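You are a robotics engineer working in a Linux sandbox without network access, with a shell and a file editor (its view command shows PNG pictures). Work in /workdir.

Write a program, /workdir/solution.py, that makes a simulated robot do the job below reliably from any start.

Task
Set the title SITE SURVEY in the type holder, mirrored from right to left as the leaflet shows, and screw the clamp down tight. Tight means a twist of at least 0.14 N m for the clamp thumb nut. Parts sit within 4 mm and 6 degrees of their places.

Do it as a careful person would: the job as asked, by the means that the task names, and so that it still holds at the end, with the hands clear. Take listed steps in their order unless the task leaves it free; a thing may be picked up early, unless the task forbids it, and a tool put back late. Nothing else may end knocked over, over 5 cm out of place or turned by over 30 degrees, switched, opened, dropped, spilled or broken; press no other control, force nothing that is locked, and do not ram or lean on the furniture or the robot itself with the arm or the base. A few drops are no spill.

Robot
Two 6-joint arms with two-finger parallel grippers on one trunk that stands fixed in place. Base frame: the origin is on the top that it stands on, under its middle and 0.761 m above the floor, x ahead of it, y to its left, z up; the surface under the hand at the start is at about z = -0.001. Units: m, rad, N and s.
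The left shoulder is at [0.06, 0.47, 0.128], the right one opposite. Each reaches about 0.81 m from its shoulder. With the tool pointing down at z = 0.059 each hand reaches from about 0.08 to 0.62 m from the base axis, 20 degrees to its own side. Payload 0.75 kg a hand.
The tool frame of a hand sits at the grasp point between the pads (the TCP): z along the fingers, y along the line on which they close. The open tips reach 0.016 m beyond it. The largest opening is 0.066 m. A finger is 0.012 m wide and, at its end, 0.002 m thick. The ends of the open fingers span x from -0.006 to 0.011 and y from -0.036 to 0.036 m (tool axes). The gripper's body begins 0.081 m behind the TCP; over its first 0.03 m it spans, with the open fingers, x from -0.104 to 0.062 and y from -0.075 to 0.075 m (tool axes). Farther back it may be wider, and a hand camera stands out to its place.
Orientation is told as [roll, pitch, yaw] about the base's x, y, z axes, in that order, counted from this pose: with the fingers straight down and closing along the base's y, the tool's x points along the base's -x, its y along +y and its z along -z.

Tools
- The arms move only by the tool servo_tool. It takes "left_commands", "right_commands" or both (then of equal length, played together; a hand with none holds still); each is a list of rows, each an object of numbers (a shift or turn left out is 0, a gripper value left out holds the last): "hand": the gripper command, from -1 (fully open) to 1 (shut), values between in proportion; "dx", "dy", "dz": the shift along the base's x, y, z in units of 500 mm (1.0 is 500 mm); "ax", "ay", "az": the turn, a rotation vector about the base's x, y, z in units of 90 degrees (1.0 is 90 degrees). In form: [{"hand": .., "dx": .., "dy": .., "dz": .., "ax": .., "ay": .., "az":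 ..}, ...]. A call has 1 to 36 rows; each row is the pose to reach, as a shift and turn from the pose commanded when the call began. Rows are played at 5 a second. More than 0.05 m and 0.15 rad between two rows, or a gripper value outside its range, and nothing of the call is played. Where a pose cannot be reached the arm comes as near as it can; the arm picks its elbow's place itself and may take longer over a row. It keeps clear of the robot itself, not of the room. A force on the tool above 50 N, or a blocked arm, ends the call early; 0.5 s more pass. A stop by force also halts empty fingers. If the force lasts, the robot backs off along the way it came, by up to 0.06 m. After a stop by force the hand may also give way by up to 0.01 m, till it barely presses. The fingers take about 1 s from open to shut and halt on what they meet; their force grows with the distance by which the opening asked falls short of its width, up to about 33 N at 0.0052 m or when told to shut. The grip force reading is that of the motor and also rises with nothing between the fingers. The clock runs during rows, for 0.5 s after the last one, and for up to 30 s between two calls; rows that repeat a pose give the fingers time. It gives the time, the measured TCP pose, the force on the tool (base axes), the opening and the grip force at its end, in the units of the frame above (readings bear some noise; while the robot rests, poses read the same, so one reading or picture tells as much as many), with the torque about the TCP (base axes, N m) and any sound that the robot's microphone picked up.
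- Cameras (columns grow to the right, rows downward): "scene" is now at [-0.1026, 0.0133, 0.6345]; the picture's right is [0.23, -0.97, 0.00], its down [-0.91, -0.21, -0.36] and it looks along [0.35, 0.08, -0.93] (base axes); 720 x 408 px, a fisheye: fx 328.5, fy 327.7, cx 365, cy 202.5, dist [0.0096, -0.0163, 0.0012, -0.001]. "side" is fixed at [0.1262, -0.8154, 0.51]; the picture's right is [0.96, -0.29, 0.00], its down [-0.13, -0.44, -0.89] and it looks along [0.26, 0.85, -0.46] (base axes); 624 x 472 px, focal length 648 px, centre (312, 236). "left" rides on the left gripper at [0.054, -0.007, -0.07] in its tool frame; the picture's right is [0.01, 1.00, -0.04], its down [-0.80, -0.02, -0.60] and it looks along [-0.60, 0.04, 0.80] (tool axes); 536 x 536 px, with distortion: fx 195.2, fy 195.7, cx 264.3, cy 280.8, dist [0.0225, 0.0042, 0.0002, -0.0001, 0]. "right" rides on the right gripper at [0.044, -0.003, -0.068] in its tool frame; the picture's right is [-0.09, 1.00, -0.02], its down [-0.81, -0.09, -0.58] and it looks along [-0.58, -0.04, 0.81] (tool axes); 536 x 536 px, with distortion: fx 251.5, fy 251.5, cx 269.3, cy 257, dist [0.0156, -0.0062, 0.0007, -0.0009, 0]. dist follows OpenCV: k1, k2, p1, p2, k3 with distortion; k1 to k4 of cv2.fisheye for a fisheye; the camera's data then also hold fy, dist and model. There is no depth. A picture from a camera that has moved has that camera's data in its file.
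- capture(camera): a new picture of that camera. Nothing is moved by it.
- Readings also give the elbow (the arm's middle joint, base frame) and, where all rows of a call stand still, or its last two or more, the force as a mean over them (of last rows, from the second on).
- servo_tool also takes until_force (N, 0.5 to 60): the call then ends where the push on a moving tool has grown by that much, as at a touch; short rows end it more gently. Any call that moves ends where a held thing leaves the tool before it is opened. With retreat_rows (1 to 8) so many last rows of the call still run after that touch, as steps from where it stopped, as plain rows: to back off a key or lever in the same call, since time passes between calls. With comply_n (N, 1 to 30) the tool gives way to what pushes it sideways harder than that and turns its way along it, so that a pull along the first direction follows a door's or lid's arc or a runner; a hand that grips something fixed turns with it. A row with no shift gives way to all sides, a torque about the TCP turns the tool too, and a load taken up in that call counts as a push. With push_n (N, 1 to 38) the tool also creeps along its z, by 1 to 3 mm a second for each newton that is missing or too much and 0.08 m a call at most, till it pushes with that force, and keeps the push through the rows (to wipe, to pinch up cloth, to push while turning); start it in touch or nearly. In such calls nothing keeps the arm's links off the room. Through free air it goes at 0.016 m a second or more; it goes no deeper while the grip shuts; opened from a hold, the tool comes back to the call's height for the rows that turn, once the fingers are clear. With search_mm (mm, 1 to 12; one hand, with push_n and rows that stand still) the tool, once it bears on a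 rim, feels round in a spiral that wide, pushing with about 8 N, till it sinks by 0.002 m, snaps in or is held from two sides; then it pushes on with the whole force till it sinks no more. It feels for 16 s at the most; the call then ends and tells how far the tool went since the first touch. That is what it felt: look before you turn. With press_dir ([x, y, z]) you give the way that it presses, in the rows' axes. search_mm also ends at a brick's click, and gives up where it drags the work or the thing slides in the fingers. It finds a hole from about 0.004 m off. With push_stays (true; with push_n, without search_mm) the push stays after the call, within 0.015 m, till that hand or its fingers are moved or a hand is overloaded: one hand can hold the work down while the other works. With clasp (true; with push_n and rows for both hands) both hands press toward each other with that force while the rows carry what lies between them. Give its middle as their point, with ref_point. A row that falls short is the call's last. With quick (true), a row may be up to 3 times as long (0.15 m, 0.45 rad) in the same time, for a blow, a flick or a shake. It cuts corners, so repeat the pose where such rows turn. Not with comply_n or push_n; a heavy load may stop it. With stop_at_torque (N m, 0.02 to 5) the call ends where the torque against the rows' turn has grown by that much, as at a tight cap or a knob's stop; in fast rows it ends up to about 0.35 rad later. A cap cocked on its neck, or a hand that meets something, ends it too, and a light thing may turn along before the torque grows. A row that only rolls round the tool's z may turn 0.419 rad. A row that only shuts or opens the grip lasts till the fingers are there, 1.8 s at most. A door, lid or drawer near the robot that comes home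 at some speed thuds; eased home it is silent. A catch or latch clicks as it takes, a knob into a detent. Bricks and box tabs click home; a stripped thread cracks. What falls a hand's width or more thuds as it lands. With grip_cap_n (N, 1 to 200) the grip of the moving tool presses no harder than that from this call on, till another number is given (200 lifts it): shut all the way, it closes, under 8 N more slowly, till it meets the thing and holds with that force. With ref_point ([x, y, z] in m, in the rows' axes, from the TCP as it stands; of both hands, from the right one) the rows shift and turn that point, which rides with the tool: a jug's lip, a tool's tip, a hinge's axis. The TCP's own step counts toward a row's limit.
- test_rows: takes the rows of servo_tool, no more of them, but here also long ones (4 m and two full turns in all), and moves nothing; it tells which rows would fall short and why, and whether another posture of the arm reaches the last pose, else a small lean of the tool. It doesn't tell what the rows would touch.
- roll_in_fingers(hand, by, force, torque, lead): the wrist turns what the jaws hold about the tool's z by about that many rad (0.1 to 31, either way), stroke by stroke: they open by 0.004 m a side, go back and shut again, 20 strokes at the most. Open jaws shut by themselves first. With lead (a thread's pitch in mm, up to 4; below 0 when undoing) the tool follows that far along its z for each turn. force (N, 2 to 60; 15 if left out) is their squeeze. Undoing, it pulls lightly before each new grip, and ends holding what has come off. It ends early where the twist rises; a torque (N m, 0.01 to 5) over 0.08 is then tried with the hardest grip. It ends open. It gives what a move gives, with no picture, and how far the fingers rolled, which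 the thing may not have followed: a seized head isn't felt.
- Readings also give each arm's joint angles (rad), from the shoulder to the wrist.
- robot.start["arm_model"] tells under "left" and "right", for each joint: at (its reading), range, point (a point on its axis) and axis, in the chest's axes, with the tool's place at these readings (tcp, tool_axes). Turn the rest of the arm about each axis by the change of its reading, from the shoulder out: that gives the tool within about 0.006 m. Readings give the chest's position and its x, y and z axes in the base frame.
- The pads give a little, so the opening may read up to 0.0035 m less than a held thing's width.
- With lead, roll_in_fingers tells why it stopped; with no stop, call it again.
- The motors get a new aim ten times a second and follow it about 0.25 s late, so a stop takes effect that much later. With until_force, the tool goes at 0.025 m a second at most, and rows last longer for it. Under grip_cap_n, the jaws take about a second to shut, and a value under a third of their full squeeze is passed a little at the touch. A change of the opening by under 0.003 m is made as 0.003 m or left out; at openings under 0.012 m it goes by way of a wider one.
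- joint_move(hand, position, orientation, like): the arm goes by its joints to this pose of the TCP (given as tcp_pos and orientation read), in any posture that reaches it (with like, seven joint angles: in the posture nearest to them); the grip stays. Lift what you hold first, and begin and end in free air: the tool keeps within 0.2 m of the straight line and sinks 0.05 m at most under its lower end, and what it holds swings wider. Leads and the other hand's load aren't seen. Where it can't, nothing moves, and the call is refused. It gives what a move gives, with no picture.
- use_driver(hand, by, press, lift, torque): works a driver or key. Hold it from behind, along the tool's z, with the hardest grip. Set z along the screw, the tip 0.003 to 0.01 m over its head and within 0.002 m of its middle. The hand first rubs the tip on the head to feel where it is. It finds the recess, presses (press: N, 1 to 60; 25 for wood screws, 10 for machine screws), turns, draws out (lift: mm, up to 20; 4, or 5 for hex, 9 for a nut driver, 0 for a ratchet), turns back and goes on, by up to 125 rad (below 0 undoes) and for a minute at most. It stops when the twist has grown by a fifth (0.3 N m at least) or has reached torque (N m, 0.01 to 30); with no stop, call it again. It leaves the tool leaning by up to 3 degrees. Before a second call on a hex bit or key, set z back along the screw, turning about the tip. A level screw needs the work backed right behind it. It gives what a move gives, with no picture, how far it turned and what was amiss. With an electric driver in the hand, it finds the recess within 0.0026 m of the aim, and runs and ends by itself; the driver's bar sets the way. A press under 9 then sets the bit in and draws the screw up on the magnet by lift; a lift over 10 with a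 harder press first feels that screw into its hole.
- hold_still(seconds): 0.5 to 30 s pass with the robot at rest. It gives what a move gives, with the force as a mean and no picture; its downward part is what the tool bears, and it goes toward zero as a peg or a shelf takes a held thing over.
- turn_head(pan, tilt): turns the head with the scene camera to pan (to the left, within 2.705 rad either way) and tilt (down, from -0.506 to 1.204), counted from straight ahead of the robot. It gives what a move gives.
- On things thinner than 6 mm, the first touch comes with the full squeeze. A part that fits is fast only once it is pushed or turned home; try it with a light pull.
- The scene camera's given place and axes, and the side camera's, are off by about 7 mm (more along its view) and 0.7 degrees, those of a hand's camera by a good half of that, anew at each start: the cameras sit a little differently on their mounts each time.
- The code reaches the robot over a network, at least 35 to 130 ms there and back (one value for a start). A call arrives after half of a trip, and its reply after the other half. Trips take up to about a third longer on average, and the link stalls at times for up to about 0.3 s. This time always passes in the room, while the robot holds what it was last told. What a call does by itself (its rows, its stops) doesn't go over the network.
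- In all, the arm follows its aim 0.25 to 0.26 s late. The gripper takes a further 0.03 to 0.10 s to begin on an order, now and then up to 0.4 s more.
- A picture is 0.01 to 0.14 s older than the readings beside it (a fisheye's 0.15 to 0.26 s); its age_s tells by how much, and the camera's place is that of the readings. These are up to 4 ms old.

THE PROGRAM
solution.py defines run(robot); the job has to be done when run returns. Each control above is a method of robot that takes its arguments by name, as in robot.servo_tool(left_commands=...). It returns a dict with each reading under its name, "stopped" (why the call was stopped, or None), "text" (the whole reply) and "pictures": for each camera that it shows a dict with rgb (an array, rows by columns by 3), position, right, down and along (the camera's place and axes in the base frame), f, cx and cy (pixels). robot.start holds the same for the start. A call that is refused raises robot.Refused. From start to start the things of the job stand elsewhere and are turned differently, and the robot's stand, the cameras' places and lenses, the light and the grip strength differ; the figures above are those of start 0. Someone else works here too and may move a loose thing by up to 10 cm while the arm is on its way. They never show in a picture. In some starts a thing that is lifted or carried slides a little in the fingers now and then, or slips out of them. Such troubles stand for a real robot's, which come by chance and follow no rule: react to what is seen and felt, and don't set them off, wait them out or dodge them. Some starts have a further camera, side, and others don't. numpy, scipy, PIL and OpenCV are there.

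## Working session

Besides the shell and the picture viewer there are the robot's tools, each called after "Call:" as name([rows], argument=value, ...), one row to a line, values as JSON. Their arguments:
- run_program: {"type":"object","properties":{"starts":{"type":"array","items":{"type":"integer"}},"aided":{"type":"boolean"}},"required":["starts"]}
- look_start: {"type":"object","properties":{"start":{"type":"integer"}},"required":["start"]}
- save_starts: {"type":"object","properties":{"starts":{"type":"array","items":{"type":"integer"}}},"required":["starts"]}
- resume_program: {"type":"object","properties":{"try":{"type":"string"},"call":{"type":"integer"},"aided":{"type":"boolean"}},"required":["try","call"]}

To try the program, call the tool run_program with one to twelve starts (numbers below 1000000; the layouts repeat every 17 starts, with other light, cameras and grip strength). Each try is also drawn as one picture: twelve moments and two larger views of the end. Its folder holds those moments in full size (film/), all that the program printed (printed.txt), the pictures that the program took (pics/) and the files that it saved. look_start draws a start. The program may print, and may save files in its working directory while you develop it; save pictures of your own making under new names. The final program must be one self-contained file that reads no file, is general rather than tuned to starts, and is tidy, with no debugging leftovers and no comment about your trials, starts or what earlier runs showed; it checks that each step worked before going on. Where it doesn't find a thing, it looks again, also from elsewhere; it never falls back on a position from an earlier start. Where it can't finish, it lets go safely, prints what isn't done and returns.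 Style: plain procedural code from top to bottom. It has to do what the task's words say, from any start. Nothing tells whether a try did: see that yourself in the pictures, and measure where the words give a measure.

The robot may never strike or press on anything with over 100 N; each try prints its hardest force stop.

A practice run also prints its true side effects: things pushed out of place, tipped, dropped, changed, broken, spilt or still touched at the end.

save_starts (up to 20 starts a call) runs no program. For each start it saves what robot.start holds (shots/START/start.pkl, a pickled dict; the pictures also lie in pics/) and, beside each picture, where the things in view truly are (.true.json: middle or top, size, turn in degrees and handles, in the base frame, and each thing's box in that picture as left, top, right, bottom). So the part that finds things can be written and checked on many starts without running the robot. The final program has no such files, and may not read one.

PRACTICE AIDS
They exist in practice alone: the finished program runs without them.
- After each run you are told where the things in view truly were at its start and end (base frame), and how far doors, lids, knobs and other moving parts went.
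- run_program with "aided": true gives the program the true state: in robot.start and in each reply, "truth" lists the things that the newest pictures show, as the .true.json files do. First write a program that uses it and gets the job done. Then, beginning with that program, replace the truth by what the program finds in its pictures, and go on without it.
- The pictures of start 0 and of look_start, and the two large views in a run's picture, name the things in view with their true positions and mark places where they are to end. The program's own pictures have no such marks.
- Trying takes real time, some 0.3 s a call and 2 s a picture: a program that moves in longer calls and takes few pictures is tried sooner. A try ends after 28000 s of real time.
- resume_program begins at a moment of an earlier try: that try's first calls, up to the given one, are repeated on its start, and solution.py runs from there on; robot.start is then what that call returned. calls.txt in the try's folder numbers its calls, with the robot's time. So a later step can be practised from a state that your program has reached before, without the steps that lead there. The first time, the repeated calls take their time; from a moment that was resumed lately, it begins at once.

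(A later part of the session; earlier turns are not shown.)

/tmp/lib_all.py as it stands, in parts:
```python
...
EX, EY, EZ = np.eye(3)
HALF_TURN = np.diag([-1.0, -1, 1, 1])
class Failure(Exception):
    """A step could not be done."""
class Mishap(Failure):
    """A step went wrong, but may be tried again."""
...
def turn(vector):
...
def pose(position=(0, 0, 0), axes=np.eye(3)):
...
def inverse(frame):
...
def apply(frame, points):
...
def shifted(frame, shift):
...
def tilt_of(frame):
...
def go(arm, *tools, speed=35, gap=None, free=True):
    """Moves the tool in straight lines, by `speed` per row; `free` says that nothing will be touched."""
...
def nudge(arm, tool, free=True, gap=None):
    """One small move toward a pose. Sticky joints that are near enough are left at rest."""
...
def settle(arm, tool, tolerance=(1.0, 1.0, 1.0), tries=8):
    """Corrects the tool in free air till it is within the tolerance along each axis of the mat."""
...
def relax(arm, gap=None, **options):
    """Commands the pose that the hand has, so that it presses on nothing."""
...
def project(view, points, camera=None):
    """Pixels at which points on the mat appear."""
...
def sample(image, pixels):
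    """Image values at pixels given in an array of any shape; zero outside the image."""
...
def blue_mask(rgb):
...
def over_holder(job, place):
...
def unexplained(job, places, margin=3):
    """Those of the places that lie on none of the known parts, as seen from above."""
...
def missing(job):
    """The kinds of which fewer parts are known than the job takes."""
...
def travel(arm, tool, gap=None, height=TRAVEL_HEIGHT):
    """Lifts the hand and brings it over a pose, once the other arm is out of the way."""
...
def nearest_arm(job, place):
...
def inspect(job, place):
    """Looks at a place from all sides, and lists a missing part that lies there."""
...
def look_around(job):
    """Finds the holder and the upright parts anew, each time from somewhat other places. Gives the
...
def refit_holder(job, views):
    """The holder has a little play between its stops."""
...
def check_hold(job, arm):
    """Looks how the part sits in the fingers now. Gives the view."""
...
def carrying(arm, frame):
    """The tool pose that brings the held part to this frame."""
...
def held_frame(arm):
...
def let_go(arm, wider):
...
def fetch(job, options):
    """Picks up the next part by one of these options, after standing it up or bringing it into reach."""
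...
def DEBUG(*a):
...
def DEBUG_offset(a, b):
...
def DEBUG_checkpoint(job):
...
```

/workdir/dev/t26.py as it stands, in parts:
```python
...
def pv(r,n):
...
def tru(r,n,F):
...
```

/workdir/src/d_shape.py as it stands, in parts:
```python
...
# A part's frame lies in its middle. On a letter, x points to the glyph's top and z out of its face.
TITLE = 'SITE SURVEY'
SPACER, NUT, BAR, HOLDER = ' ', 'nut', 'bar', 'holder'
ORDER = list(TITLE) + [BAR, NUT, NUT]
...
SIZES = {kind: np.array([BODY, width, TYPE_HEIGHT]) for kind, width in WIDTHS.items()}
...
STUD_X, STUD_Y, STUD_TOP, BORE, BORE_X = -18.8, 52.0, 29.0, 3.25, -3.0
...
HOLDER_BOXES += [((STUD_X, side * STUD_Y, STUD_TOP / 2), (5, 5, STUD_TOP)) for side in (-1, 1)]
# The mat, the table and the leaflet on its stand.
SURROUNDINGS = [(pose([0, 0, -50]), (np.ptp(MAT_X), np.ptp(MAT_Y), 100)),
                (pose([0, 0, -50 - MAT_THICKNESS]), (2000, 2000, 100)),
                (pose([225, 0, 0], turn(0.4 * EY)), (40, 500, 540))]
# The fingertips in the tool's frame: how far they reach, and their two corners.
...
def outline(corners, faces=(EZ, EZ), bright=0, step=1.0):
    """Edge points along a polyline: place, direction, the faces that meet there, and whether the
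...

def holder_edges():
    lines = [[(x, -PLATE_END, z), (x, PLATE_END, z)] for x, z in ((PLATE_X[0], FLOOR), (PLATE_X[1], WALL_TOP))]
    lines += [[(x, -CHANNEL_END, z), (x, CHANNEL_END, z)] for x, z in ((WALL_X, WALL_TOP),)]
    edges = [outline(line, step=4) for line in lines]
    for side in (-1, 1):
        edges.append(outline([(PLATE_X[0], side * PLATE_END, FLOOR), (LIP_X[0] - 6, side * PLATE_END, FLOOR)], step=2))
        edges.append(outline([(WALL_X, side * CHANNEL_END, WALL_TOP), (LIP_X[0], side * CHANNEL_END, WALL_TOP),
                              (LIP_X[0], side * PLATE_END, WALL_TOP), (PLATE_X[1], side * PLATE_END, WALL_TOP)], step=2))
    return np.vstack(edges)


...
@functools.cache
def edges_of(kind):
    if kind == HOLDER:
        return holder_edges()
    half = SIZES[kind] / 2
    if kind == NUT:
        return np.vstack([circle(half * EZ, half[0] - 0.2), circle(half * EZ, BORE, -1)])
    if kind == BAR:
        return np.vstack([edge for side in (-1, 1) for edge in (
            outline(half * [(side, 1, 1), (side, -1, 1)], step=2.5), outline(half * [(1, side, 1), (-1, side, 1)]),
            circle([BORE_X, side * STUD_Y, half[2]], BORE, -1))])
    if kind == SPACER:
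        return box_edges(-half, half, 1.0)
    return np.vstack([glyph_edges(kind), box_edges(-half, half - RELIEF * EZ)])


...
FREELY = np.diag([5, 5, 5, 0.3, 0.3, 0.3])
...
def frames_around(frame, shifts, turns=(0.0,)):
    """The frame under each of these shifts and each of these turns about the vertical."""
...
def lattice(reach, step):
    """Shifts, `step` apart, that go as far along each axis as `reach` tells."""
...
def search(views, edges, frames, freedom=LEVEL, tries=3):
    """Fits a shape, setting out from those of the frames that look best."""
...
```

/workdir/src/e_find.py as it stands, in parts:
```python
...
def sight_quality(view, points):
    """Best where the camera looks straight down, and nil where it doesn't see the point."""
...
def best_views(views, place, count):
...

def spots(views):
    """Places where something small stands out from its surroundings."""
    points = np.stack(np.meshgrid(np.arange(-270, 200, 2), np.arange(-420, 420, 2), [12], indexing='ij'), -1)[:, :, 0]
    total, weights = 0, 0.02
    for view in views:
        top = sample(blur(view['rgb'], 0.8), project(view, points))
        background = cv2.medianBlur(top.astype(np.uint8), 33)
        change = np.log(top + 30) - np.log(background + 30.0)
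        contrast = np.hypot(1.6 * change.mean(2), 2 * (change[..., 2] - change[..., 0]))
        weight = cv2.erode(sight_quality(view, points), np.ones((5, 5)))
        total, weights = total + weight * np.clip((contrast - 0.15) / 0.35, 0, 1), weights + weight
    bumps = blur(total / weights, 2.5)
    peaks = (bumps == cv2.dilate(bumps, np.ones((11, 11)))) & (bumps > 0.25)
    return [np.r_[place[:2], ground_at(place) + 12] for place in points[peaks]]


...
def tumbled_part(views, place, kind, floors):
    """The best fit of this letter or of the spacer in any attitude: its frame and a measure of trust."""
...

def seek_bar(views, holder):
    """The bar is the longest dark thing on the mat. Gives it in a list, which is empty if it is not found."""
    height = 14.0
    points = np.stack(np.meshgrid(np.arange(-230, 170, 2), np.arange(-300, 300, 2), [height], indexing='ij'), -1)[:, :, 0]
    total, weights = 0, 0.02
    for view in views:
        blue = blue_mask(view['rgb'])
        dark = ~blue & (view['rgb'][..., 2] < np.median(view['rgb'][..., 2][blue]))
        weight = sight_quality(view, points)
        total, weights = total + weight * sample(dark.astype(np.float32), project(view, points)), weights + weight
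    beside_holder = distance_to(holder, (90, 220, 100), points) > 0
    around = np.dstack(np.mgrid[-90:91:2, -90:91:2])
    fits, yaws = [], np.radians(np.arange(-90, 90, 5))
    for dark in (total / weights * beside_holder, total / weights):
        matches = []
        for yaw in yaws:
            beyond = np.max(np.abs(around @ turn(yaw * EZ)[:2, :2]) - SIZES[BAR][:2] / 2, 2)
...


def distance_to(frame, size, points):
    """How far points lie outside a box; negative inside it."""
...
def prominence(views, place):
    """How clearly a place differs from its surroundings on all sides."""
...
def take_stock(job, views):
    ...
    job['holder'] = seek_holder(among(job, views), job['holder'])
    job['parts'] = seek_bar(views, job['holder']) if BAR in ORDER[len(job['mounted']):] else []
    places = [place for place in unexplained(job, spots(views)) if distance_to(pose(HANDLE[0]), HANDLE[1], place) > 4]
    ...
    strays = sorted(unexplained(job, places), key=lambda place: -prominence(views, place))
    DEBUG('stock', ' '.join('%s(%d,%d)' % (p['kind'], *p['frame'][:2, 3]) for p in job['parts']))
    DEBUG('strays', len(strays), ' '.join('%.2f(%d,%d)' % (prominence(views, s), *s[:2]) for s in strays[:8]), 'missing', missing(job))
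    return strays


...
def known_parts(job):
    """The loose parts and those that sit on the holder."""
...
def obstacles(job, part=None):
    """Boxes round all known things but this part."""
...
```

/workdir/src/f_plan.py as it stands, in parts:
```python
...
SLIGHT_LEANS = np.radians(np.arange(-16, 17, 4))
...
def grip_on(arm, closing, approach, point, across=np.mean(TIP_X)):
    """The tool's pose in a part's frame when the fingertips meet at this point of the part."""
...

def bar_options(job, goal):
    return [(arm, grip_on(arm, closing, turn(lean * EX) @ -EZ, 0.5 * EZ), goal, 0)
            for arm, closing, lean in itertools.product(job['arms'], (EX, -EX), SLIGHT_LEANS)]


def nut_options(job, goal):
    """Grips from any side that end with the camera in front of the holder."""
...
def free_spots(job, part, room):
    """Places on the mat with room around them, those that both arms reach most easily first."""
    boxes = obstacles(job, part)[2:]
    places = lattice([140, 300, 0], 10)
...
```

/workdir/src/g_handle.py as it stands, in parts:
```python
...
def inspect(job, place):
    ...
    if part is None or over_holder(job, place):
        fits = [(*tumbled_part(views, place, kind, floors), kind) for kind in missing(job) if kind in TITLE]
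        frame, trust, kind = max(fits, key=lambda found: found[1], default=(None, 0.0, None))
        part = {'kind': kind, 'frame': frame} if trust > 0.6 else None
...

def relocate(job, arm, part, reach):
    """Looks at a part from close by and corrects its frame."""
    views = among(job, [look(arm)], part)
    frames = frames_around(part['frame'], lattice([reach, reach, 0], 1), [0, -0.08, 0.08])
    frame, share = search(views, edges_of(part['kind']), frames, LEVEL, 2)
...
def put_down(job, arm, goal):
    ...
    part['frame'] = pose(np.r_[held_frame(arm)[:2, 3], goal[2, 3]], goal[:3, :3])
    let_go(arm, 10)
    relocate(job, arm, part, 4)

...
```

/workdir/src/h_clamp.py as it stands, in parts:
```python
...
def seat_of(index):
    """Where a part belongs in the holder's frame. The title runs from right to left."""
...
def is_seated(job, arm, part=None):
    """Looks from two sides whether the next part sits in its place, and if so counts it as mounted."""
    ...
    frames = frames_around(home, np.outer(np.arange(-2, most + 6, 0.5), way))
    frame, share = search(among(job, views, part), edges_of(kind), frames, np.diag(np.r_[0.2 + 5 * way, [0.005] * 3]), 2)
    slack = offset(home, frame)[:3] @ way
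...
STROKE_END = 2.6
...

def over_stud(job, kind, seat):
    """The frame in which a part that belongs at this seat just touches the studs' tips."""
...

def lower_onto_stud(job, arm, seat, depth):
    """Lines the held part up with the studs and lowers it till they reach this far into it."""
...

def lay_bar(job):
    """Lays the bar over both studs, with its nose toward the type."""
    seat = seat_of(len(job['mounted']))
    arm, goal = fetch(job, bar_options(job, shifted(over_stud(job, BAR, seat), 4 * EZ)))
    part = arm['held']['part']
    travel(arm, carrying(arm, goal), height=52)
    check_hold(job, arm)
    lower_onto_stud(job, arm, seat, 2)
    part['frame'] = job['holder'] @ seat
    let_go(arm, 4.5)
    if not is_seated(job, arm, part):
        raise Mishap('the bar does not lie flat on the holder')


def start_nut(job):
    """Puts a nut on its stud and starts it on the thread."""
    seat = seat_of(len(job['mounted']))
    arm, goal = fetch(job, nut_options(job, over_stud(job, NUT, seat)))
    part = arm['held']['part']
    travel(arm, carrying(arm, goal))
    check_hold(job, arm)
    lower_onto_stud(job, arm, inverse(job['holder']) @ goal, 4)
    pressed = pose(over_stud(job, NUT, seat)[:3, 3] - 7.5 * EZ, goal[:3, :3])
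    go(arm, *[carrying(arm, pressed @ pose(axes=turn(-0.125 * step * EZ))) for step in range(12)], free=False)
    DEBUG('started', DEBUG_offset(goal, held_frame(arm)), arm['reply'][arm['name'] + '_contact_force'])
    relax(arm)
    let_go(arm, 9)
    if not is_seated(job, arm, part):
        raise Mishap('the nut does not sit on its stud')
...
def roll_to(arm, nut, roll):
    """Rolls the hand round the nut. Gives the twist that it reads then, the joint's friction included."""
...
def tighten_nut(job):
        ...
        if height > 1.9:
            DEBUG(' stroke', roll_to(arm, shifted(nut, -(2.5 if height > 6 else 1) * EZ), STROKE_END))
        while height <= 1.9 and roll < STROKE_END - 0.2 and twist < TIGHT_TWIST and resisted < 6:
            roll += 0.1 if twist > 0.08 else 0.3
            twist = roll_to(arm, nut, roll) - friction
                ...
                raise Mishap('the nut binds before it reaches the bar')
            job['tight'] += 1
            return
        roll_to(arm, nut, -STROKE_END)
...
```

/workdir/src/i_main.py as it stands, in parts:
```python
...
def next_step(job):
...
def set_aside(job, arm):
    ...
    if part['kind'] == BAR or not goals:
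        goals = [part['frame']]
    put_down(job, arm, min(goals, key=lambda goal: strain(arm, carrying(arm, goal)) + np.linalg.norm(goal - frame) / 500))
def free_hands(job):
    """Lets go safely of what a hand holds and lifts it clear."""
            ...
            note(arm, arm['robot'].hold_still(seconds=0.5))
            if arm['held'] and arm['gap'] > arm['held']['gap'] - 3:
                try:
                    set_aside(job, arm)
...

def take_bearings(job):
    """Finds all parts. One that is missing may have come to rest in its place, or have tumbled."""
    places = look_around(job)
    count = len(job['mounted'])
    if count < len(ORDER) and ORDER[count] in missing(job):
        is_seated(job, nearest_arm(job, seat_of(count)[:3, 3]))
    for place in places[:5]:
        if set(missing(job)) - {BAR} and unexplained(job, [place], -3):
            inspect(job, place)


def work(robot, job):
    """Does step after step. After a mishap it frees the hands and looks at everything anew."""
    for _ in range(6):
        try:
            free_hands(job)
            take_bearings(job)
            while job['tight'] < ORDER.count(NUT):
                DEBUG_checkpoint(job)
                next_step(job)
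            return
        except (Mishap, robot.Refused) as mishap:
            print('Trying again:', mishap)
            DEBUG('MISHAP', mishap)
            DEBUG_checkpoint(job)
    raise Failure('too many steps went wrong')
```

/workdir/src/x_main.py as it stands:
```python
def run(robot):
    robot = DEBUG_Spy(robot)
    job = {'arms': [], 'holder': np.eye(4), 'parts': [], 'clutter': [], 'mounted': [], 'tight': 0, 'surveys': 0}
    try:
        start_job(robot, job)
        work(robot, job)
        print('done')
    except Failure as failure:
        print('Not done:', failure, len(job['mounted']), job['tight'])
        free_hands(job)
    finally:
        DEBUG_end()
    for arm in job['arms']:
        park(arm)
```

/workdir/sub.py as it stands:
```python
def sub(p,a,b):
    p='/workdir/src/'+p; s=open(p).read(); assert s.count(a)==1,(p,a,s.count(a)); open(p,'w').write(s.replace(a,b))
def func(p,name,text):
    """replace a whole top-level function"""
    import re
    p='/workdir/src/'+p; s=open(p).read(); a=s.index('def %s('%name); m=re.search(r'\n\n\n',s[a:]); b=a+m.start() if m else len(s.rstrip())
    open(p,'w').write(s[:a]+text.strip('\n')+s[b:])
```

View /workdir/pics/m.png

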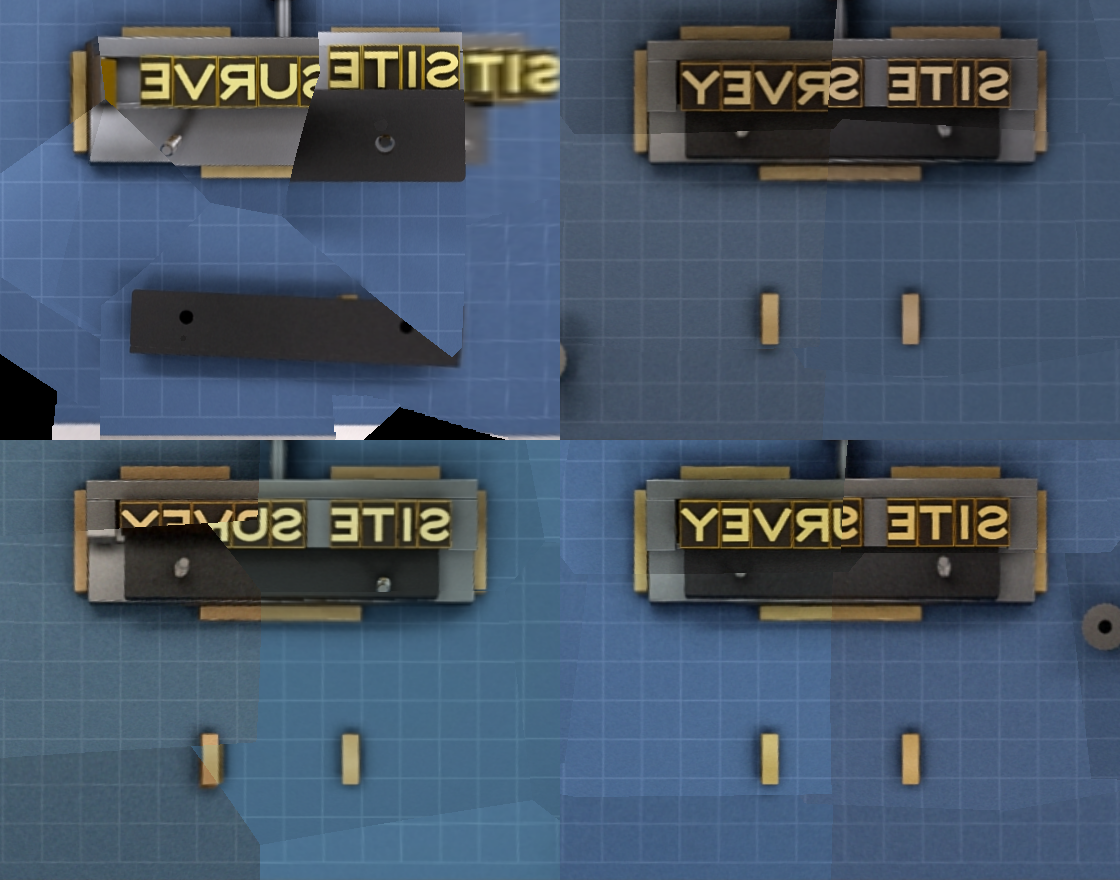

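```bash
cd /workdir && python3 - <<'E'
from sub import *
sub('d_shape.py','''# The mat, the table and the leaflet on its stand.
''','''# The mat, the table, the leaflet on its stand, the stops round the holder and the rests for the bar.
''')
sub('d_shape.py','''(40, 500, 540))]''','''(40, 500, 540)),
                (pose([-1.5, 0, 3]), (76, 206, 6)), (pose([-110, -35, 3]), (26, 8, 6)), (pose([-110, 35, 3]), (26, 8, 6))]''')
sub('d_shape.py','def edges_of(kind):','def edges_of(kind, mounted=False):')
sub('d_shape.py','''    if kind == BAR:
        return np.vstack''','''    if kind == BAR and mounted:
        return outline(half * [(1, 1, 1), (-1, 1, 1), (-1, -1, 1), (1, -1, 1)], bright=-1)
    if kind == BAR:
        return np.vstack''')
func('f_plan.py','bar_options','''
def bar_options(job, goal):
    """Grips across the bar's middle; a shallow one serves where it has come to lie beside the type."""
    return [(arm, grip_on(arm, closing, turn(lean * EX) @ -EZ, height * EZ), goal, height)
            for arm, closing, lean, height in itertools.product(job['arms'], (EX, -EX), SLIGHT_LEANS, (0.5, 1.6))]
''')
sub('h_clamp.py','edges_of(kind), frames, np.diag','edges_of(kind, True), frames, np.diag')
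func('h_clamp.py','over_stud','''
def bore_mouths(kind):
    """Where the studs enter the bar or a nut, in its own frame."""
    places = [(BORE_X, -STUD_Y), (BORE_X, STUD_Y)] if kind == BAR else [(0, 0)]
    return np.array([(x, y, -SIZES[kind][2] / 2) for x, y in places])


def over_stud(job, axes):
    """The frame in which the next part, turned like this, just touches the studs' tips."""
    count = len(job['mounted'])
    return job['holder'] @ pose([STUD_X, seat_of(count)[1, 3], STUD_TOP], axes) @ pose(-bore_mouths(ORDER[count]).mean(0))
''')
func('h_clamp.py','lower_onto_stud','''
def lower_onto_stud(job, arm, axes, depth):
    """Lines the held part up with the studs and lowers it till they reach this far into it."""
    kind = arm['held']['part']['kind']

    def sunk():
        return STUD_TOP - apply(held_frame(arm), bore_mouths(kind))[:, 2].max()

    travel(arm, carrying(arm, over_stud(job, axes)), height=52)
    check_hold(job, arm)
    for _ in range(5):
        go(arm, carrying(arm, shifted(over_stud(job, axes), 6 * EZ)), speed=10)
        refit_holder(job, [check_hold(job, arm)])
        entry = over_stud(job, axes)
        settle(arm, carrying(arm, shifted(entry, 3 * EZ)), (0.5, 0.5, 1.5))
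        for push in (1, 2, 3, 4, 4, 4):
            nudge(arm, carrying(arm, shifted(entry, -(push + np.clip(sunk(), 0, depth - 2)) * EZ)), free=False)
            DEBUG('lower', sunk(), DEBUG_offset(entry, held_frame(arm)), arm['reply'][arm['name'] + '_contact_force'])
            if sunk() > depth:
                break
        check_hold(job, arm)
        if sunk() > depth - 0.7 and tilt_of(inverse(entry) @ held_frame(arm)) < 0.13:
            return
    raise Mishap('the part %r did not go onto the stud' % kind)
''')
func('h_clamp.py','lay_bar','''
def lay_bar(job):
    """Lays the bar over both studs, with its nose toward the type. The nose is tipped up, so that
    the studs are well in before the finger behind it meets the type; then the bar slides down them."""
    tipped = turn(-0.13 * EY)
    arm, _ = fetch(job, bar_options(job, shifted(over_stud(job, tipped), 3 * EZ)))
    part = arm['held']['part']
    lower_onto_stud(job, arm, tipped, 2.4)
    part['frame'] = job['holder'] @ seat_of(len(job['mounted']))
    let_go(arm, 5)
    if not is_seated(job, arm, part):
        raise Mishap('the bar does not lie flat on the holder')
''')
func('h_clamp.py','start_nut','''
def start_nut(job):
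    """Puts a nut on its stud and starts it on the thread."""
    arm, goal = fetch(job, nut_options(job, over_stud(job, np.eye(3))))
    part, axes = arm['held']['part'], goal[:3, :3]
    lower_onto_stud(job, arm, axes, 4)
    turning = [over_stud(job, turn(-0.125 * step * EZ) @ axes) for step in range(12)]
    go(arm, *[carrying(arm, shifted(frame, -7.5 * EZ)) for frame in turning], free=False)
    DEBUG('started', DEBUG_offset(goal, held_frame(arm)), arm['reply'][arm['name'] + '_contact_force'])
    relax(arm)
    let_go(arm, 9)
    if not is_seated(job, arm, part):
        raise Mishap('the nut does not sit on its stud')
''')
sub('h_clamp.py',"""            DEBUG(' stroke', roll_to(arm, shifted(nut, -(2.5 if height > 6 else 1) * EZ), STROKE_END))
""","""            roll_to(arm, shifted(nut, -(2.5 if height > 6 else 1) * EZ), STROKE_END)
            DEBUG(' stroke', arm['reply'][arm['name'] + '_torque'][2])
""")
sub('h_clamp.py',"""            job['tight'] += 1
""","""            job['mounted'][-1] = seat_of(len(job['mounted']) - 1)
            job['tight'] += 1
""")
func('i_main.py','take_bearings','''
def take_bearings(job):
    """Finds all parts. One that is missing may have come to rest in its place, or have tumbled."""
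    places, count = look_around(job), len(job['mounted'])
    if count < len(ORDER):
        near = [part for part in job['parts'] if part['kind'] == ORDER[count] and over_holder(job, part['frame'][:3, 3])]
        if near or ORDER[count] in missing(job):
            is_seated(job, nearest_arm(job, seat_of(count)[:3, 3]), *near[:1])
    for place in places[:5]:
        if set(missing(job)) - {BAR} and unexplained(job, [place], -3):
            inspect(job, place)
''')
func('i_main.py','work','''
def work(robot, job):
    """Does step after step. After a mishap it frees the hands and looks at everything anew."""
    mishaps = []
    while len(mishaps) < 20 and mishaps.count(len(job['mounted']) + job['tight']) < 6:
        try:
            free_hands(job)
            take_bearings(job)
            while job['tight'] < ORDER.count(NUT):
                DEBUG_checkpoint(job)
                next_step(job)
            return
        except (Mishap, robot.Refused) as mishap:
            print('Looking again, because', mishap)
            mishaps.append(len(job['mounted']) + job['tight'])
            DEBUG('MISHAP', mishap)
            DEBUG_checkpoint(job)
    raise Failure('a step went wrong too often')
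''')
sub('i_main.py',"goals = [part['frame']]","goals = [arm['held']['origin']]")
E
W=190 ./lg 22 23 | awk -F'[][ ]' '$2>=188 && $2<=203' | grep -v refit | head -60
```

```text
[188 851] inspect [-118 -400 6.] 0.0 None
[188 851] checkpoint 524
[188 851] MOVE 'bar' left cost 0.349 lean [0.77 0.] j3 [1.88 1.62] opening 46.1 [-113.94 0.48 11.01] to [-15.37 -0.52 37.]
[189 863] relocate 'bar' 0.701 [-0.1 -1.7 0 0 0 -0.3]
[190 865] relocate 'bar' 0.688 [0 -0.7 0 0 0 -0.]
[190 873] gripped 29.15 30.1 32.6 [0.2 1 -0.4 -0.1 0.1 -0.1]
[191 873] seat 0.788 [-1.5 0 0 0.2 1.3 -0.3] moved [0.4 2.2 -0.2 -1.4 0.2 0.2]
[192 875] hold 0.778 [0 0 0.6 0 -0.3 0.] at [-16 -0.3 49 0.3 0.1 -0.2] gap 28.3 TRUE type clamp bar [0.4 -0.5 -0.6] yaw 0 tilt 1
[193 876] hold 0.798 [0.1 -0.1 0.1 -0.1 -0.1 0.] at [-15.7 -1.2 38 -0.1 0.1 0.] gap 28.3 TRUE type clamp bar [0.1 -0.6 0.1] yaw 0 tilt 0
[193 878] lower [0.5 -0.5 -0.3 0.1 0 0.2] [-2.1, 3.4, 2.4]
[193 879] lower [0.1 -0.2 -0.7 0.3 0.1 0.1] [-5.7, 5.9, 2.5]
[193 880] lower [0.2 -0.4 -0.7 0.3 0.1 0.] [2.6, -2.7, 2.7]
[193 881] lower [0.3 -0.4 -0.8 0.2 0.1 -0.] [3.4, -4.5, 5.3]
[193 882] lower [0.3 -0.5 -0.8 0.2 0.1 -0.] [1.9, -2.0, 5.8]
[193 883] lower [0.3 -0.5 -0.8 0.2 0 -0.] [3.2, -4.7, 5.0]
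[194 883] hold 0.797 [-0.1 0 0 0 0.1 -0.] at [-15 -1 32.3 0.1 0.1 0.] gap 28.3 TRUE type clamp bar [0.4 0.2 -0.4] yaw 0 tilt 0
[195 884] hold 0.8 [0.1 0 0.2 0 -0.2 0.] at [-15.4 -0.5 38 0.3 0.1 -0.] gap 28.3 TRUE type clamp bar [-0.2 -0.3 0.1] yaw 0 tilt 0
[195 886] lower [-0.5 0 -0.6 0.3 0.1 0.2] [-3.3, 2.9, 0.1]
[195 887] lower [-0.6 0.2 -1.4 0.4 0.2 0.] [-7.7, 6.8, 1.6]
[195 888] lower [-0.5 0.3 -1.6 0.5 0.1 -0.1] [-7.5, 8.8, 4.1]
[195 889] lower [-0.5 0.3 -1.7 0.5 0.1 -0.1] [-6.8, 5.6, 4.4]
[195 890] lower [-0.5 0.3 -1.7 0.5 0.1 -0.1] [-7.6, 7.6, 5.5]
[195 891] lower [-0.5 0.3 -1.7 0.5 0.1 -0.1] [-7.2, 6.7, 4.9]
[196 891] hold 0.822 [0 -0.1 -0.5 -0.1 0.5 -0.2] at [-15.7 -0.6 32.2 0 0.3 0.1] gap 28.3 TRUE type clamp bar [0.1 -0.1 -0.2] yaw 0 tilt 1
[197 892] hold 0.8 [0 0.2 0.3 0 -0.3 0.1] at [-14 -2.8 37.4 0.3 0.2 -0.1] gap 28.3 TRUE type clamp bar [0.4 -0.2 -0.3] yaw 0 tilt 0
[197 896] lower [0.3 -0.5 -0.9 -0.1 -0.2 -0.] [5.6, -6.8, 2.4]
[197 897] lower [0.2 -0.2 -0.9 0 -0.3 -0.1] [-4.9, 5.0, 1.1]
[197 898] lower [0.5 -0.5 -1 0 -0.3 0.1] [-3.8, 3.5, 2.8]
[197 899] lower [0.4 -0.5 -1.1 -0.1 -0.2 0.2] [-5.7, 5.1, 3.7]
[197 900] lower [0.6 -0.5 -1 0 0 -0.2] [-4.9, 4.6, 4.4]
[197 900] lower [0.5 -0.4 -1 0.1 0.1 -0.1] [-5.8, 6.3, 2.6]
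[198 900] hold 0.797 [-0.1 0 0 0 0.1 -0.] at [-15.2 -1 32.3 -0.1 0.3 -0.2] gap 28.3 TRUE type clamp bar [-0.4 0.2 -0.4] yaw 0 tilt 0
[199 902] hold 0.823 [0.2 0 0.1 0 -0.2 0.1] at [-14.7 0.6 39.2 0.3 -0.1 0.1] gap 28.3 TRUE type clamp bar [0.2 -0.4 -0.] yaw 0 tilt 0
[199 908] lower [1.1 -1.6 0.3 -0.4 -0.3 0.] [4.3, -4.5, 1.8]
[199 909] lower [0.6 -0.7 -0.6 -0.2 -0.1 -0.2] [-3.1, 2.6, 1.2]
[199 909] lower [0.2 -0.4 -1.1 -0.1 0 -0.2] [-2.0, 3.4, 2.9]
[199 910] lower [0.1 -0.6 -1.2 -0.1 -0.1 -0.1] [-4.2, 4.6, 3.3]
[199 911] lower [0.2 -0.6 -1.1 0 -0.2 -0.2] [-2.7, 3.3, 3.1]
[199 912] lower [0.2 -0.5 -1.1 0 -0.2 -0.2] [-4.5, 6.0, 3.2]
[200 912] hold 0.808 [-0.2 0 0 -0.1 0.1 -0.1] at [-15.1 -1 32.2 -0.2 0 -0.2] gap 28.3 TRUE type clamp bar [0.5 -0.8 -0.2] yaw 0 tilt 0
[200 912] MISHAP the part 'bar' did not go onto the stud
[200 912] checkpoint 588
[201 914] hold 0.802 [0 0.1 0.2 0 -0.1 0.] at [-15.5 -2.1 53 0.3 0.5 -0.7] gap 28.3 TRUE type clamp bar [-0.3 -0.7 -0.4] yaw -1 tilt 1
[202 916] hold 0.778 [0 0 0 0 0 -0.] at [-15.2 -2.4 40.8 -0.3 0.1 -0.7] gap 28.3 TRUE type clamp bar [0.5 -0.5 0.4] yaw -1 tilt 0
[202 918] down [-0.1 -1.3 0.9 -0.1 0 -0.4]
[202 918] down [-0.1 -1.3 0.9 -0.1 0 -0.4]
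[202 919] down [-0.1 -1.3 0.9 -0.1 0 -0.4]
[203 922] relocate 'bar' 0.656 [-0.1 -0.1 0 0 0 -0.3]
```

```bash
cd /workdir && python3 - <<'E'
from sub import *
sub('h_clamp.py','''    kind = arm['held']['part']['kind']

    def sunk():
        return STUD_TOP - apply(held_frame(arm), bore_mouths(kind))[:, 2].max()
''','''    part = arm['held']['part']

    def sunk(frame):
        return STUD_TOP - apply(frame, bore_mouths(part['kind']))[:, 2].max()
''')
sub('h_clamp.py',"np.clip(sunk(), 0, depth - 2)","np.clip(sunk(held_frame(arm)), 0, depth - 2)")
sub('h_clamp.py',"DEBUG('lower', sunk(),","DEBUG('lower', sunk(held_frame(arm)),")
sub('h_clamp.py',"if sunk() > depth:","if sunk(held_frame(arm)) > depth:")
sub('h_clamp.py',"if sunk() > depth - 0.7 and tilt_of(inverse(entry) @ held_frame(arm)) < 0.13:","if sunk(part['frame']) > depth - 0.8 and tilt_of(inverse(entry) @ part['frame']) < 0.13:")
sub('h_clamp.py',"did not go onto the stud' % kind","did not go onto the stud' % part['kind']")
func('e_find.py','sloping','''
def darkest_strip(views, height, holder=None):
    """The frame of the darkest strip of the bar's size with its top at this height; with a holder, beside that."""
    points = level_grid(height)
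    total, weights = 0, 0.02
    for view in views:
        blue = blue_mask(view['rgb'])
        dark = ~blue & (view['rgb'][..., 2] < np.median(view['rgb'][..., 2][blue]))
        weight = sight_quality(view, points)
        total, weights = total + weight * sample(dark.astype(np.float32), project(view, points)), weights + weight
    dark = total / weights * (holder is None or distance_to(holder, (90, 220, 100), points) > 0)
    around, yaws, matches = np.dstack(np.mgrid[-90:91:2, -90:91:2]), np.radians(np.arange(-90, 90, 5)), []
    for yaw in yaws:
        beyond = np.max(np.abs(around @ turn(yaw * EZ)[:2, :2]) - SIZES[BAR][:2] / 2, 2)
        matches.append(cv2.filter2D(dark, -1, 1.5 * (beyond < 0) - 0.5 * (beyond < 10), borderType=cv2.BORDER_CONSTANT))
    which, row, column = np.unravel_index(np.argmax(matches), np.shape(matches))
    return pose(points[row, column] - SIZES[BAR][2] / 2 * EZ, turn(yaws[which] * EZ))
''')
func('e_find.py','seek_bar','''
def seek_bar(job, views):
    """The bar lies on the mat, perhaps with one end on a rest, or else anyhow on the holder.
    Gives it in a list, which is empty if it is not found."""
    for height, holder, roll in ((14, job['holder'], 0), (18, None, 0.25), (33, None, 0.2)):
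        rough = darkest_strip(views, height, holder)
        near = [view for end in apply(rough, bore_mouths(BAR)) for view in best_views(views, end, 3)]
        frames = np.vstack([frames_around(rough @ pose(axes=turn(angle * EY)), lattice([6, 6, 3], 1.5) * [1, 1, 2],
                                          np.radians(np.arange(-6, 6.1, 1.5))) for angle in {-roll, 0, roll}])
        freedom = np.vstack([FREELY[[0, 1, 2, 5]], np.c_[np.zeros((2, 3)), rough[:3, :2].T * [[0.1], [roll]]]])
        fits = [search(near, edges_of(BAR), frames @ way, freedom) for way in (np.eye(4), HALF_TURN)]
        frame, share = max(fits, key=lambda found: found[1])
        DEBUG('bar', [round(float(f[1]), 2) for f in fits], DEBUG_offset(np.eye(4), frame), np.degrees(tilt_of(frame)))
        if share > 0.6:
            return [{'kind': BAR, 'frame': frame}]
    return []
''')
sub('e_find.py',"seek_bar(views, job['holder'])","seek_bar(job, views)")
sub('e_find.py','''def spots(views):
    """Places where something small stands out from its surroundings."""
    points = np.stack(np.meshgrid(np.arange(-270, 200, 2), np.arange(-420, 420, 2), [12], indexing='ij'), -1)[:, :, 0]
''','''def level_grid(height):
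    """Points, 2 apart and at this height, all over the mat and the table round it."""
    return np.stack(np.meshgrid(np.arange(-270, 200, 2), np.arange(-420, 420, 2), [height], indexing='ij'), -1)[:, :, 0]


def spots(views):
    """Places where something small stands out from its surroundings."""
    points = level_grid(12)
''')
s=open('/workdir/src/h_clamp.py').read(); a=s.index('def bore_mouths'); b=s.index('def over_stud'); t=s[a:b]; open('/workdir/src/h_clamp.py','w').write(s[:a]+s[b:])
sub('d_shape.py','def holder_edges():',t+'def holder_edges():')
E
cd dev; cat > t38.py <<'E'
from t32 import *
for s,n0 in ((0,1),(23,85),(23,204),(23,247),(13,62),(22,71),(24,1),(25,1),(24,115),(2,194)):
    r=Run(22,s); V=[pv(r,n) for n in range(n0,n0+16)]; job={'holder':np.eye(4)}
    t=time.time(); print(s,n0); b=seek_bar(job,V); print('   ',len(b),'%.1fs'%(time.time()-t),b and tru(r,n0+13,b[0]['frame']))
E
python3 t38.py | sed 's/  */ /g'
```

```text
0 1
[0 0] bar [0.59, 0.82] [-114.1 -4.7 10.2 0. 0. 177.5] 0.002
 1 0.8s TRUE type clamp bar [ 0.1 0.7 -0. ] yaw 177 tilt 0
23 85
[0 0] bar [0.83, 0.56] [-113.7 0.5 10.2 0. -0. -9.4] 0.006
 1 0.8s TRUE type clamp bar [-0. -0.4 0.1] yaw -9 tilt 0
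23 204
[0 0] bar [0.38, 0.38] [79.8 -5.7 5.9 0.3 0.3 91.4] 0.368
[0 0] bar [0.36, 0.4] [ -15.8 -24.2 6.2 10.3 -0.6 -179.7] 6.571
[0 0] bar [0.35, 0.41] [ -17.7 -31.6 38. 8.8 1.5 -178.7] 5.724
 0 4.2s []
23 247
[0 0] bar [0.36, 0.34] [-208.2 343.1 16. -0.4 -0. -3.9] 0.442
[0 0] bar [0.37, 0.33] [-209.6 333.8 14. 0.4 13.6 -4. ] 13.607
[0 0] bar [0.51, 0.44] [-208.2 331.4 35.2 0.3 0. -4. ] 0.303
 0 1.9s []
13 62
[0 0] bar [0.51, 0.72] [-103.7 -14.2 10.4 -0. 0. -175.7] 0.012
 1 1.0s TRUE type clamp bar [ 0.9 -2.5 -0.2] yaw 185 tilt 0
22 71
[0 0] bar [0.61, 0.88] [-102.1 -4.2 10.1 -0. -0. 174.4] 0.01
 1 0.7s TRUE type clamp bar [-0.4 0.6 0.1] yaw 174 tilt 0
24 1
[0 0] bar [0.79, 0.56] [-114.5 5.2 10.1 0.1 -0. -18. ] 0.066
 1 0.9s TRUE type clamp bar [0.7 0.5 0.4] yaw -17 tilt 0
25 1
[0 0] bar [0.81, 0.58] [-106.9 4.5 10.3 -0. -0. 1.3] 0.004
 1 1.0s TRUE type clamp bar [-0.2 -0.4 -0.7] yaw 1 tilt 0
24 115
[0 0] bar [0.17, 0.17] [-190.8 364.6 12.1 2.7 0.7 39. ] 2.705
[0 0] bar [0.45, 0.44] [-19.3 -24.2 5.4 0. 16.9 0. ] 16.871
[0 0] bar [0.35, 0.35] [ -23.8 -20.5 21.1 -31.6 -1.1 -176.2] 20.353
 0 4.3s []
2 194
[0 0] bar [0.33, 0.36] [84.9 -4.8 4.6 -1.1 -1.1 89.9] 1.426
[0 0] bar [0.45, 0.44] [-19.6 -24.9 5. 1.4 20.4 0.6] 20.402
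[0 0] bar [0.37, 0.32] [-17.8 20.1 35.3 0.4 -13.9 -0.5] 13.954
 0 4.7s []
```

```bash
cd /workdir && python3 - <<'E'
from sub import *
func('e_find.py','darkest_strip','''
def darkest_strip(views, left_out):
    """The frame of the darkest strip of the bar's size that lies before the robot and beside this box."""
    points = level_grid(14)[20:, 60:-60]
    total, weights = 0, 0.02
    for view in views:
        blue = blue_mask(view['rgb'])
        dark = ~blue & (view['rgb'][..., 2] < np.median(view['rgb'][..., 2][blue]))
        weight = sight_quality(view, points)
        total, weights = total + weight * sample(dark.astype(np.float32), project(view, points)), weights + weight
    dark = total / weights * (distance_to(*left_out, points) > 0)
    around, yaws, matches = np.dstack(np.mgrid[-90:91:2, -90:91:2]), np.radians(np.arange(-90, 90, 5)), []
    for yaw in yaws:
        beyond = np.max(np.abs(around @ turn(yaw * EZ)[:2, :2]) - SIZES[BAR][:2] / 2, 2)
        matches.append(cv2.filter2D(dark, -1, 1.5 * (beyond < 0) - 0.5 * (beyond < 10), borderType=cv2.BORDER_CONSTANT))
    which, row, column = np.unravel_index(np.argmax(matches), np.shape(matches))
    return pose(points[row, column] - SIZES[BAR][2] / 2 * EZ, turn(yaws[which] * EZ))
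''')
sub('e_find.py','''    for height, holder, roll in ((14, job['holder'], 0), (18, None, 0.25), (33, None, 0.2)):
        rough = darkest_strip(views, height, holder)
''','''    for rough, roll in ((darkest_strip(views, (job['holder'], (90, 220, 100))), 0),
                        (job['holder'] @ pose([STUD_X - BORE_X, 0, STUD_TOP + 3]), 0.15),
                        (darkest_strip(views, (shifted(job['holder'], 60 * EX), (160, 220, 100))), 0.25)):
''')
E
cd dev; sed -i 's/^for s,n0 in .*/for s,n0 in ((0,1),(23,204),(23,247),(24,115),(2,194)):/' t38.py; python3 t38.py | sed 's/  */ /g'
```

```text
0 1
[0 0] bar [0.59, 0.82] [-114.1 -4.7 10.2 0. 0. 177.5] 0.002
 1 0.9s TRUE type clamp bar [ 0.1 0.7 -0. ] yaw 177 tilt 0
23 204
[0 0] bar [0.26, 0.29] [106.6 -6.5 3.2 0.2 0.2 90.1] 0.29
[0 0] bar [0.82, 0.58] [-15.3 -2.4 32.8 -0. 2.3 -0.5] 2.312
 1 2.7s TRUE type clamp bar [ 0.6 -0.6 0.1] yaw -1 tilt 2
23 247
[0 0] bar [0.34, 0.35] [98.7 -5.6 7.7 0.8 0.8 88.3] 1.044
[0 0] bar [0.88, 0.63] [-15.5 -2.6 32.9 -0. 3.2 -0.6] 3.25
 1 2.4s TRUE type clamp bar [ 0.8 -0.5 0.1] yaw -1 tilt 2
24 115
[0 0] bar [0.22, 0.32] [128.9 -7.1 9.5 -0.3 -0.3 89.5] 0.397
[0 0] bar [0.38, 0.43] [ -17. -0.3 30.5 27.8 1.2 -177.8] 17.803
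[0 0] bar [0.33, 0.31] [-29.4 0. 13.7 0. -2.8 -4.4] 2.779
 0 3.7s []
2 194
[0 0] bar [0.3, 0.35] [84.5 -5. 5.9 -0.4 -0.4 90.1] 0.559
[0 0] bar [0.47, 0.46] [-16.9 1.3 31.5 1. -8.8 0.3] 8.83
[0 0] bar [0.27, 0.32] [ -40.6 -18.6 2.2 19.5 -0.6 -174.7] 12.718
 0 3.9s []
```

```bash
cd /workdir && python3 - <<'E'
from sub import *
sub('e_find.py',"(job['holder'], (90, 220, 100))","(shifted(job['holder'], 50 * EX), (190, 220, 100))")
sub('g_handle.py',"def relocate(job, arm, part, reach):","def relocate(job, arm, part, reach, turns=(0, -0.08, 0.08)):")
sub('g_handle.py',"lattice([reach, reach, 0], 1), [0, -0.08, 0.08])","lattice([reach, reach, 0], 1), turns)")
sub('g_handle.py',"""    let_go(arm, 10)
    relocate(job, arm, part, 4)""","""    let_go(arm, 10)
    relocate(job, arm, part, 4, (0, np.pi) if tilt_of(goal) < 0.1 else (0,))""")
sub('g_handle.py',"""        fits = [(*tumbled_part(views, place, kind, floors), kind) for kind in missing(job) if kind in TITLE]
""","""        fits = [(*tumbled_part(views, place, kind, floors), kind) for kind in missing(job, list(TITLE + SPARE_LETTERS))]
""")
func('e_find.py','missing','''
def missing(job, wanted=ORDER):
    """The kinds of which fewer parts are known than are wanted."""
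    known = [part['kind'] for part in known_parts(job)]
    return [kind for kind in dict.fromkeys(wanted) if known.count(kind) < wanted.count(kind)]
''')
sub('d_shape.py',"TITLE = 'SITE SURVEY'","TITLE, SPARE_LETTERS = 'SITE SURVEY', 'AL'")
sub('e_find.py',"""    DEBUG('stock',""","""    job['unknown'] = [place for place in strays if prominence(views, place) > 0.45]
    DEBUG('stock',""")
sub('f_plan.py',"boxes = obstacles(job, part)[2:]","boxes = obstacles(job, part)[2:] + [(pose(place), (20, 20, 20)) for place in job['unknown']]")
sub('x_main.py',"'clutter': [],","'unknown': [], 'clutter': [],")
sub('i_main.py',"""            if arm['held'] and arm['gap'] > arm['held']['gap'] - 3:
""","""            if arm['held']:
                arm['held']['part']['frame'] = held_frame(arm)
            if arm['held'] and arm['gap'] > arm['held']['gap'] - 3:
""")
E
./mk.sh x_main.py
```

```text
(no output)
```

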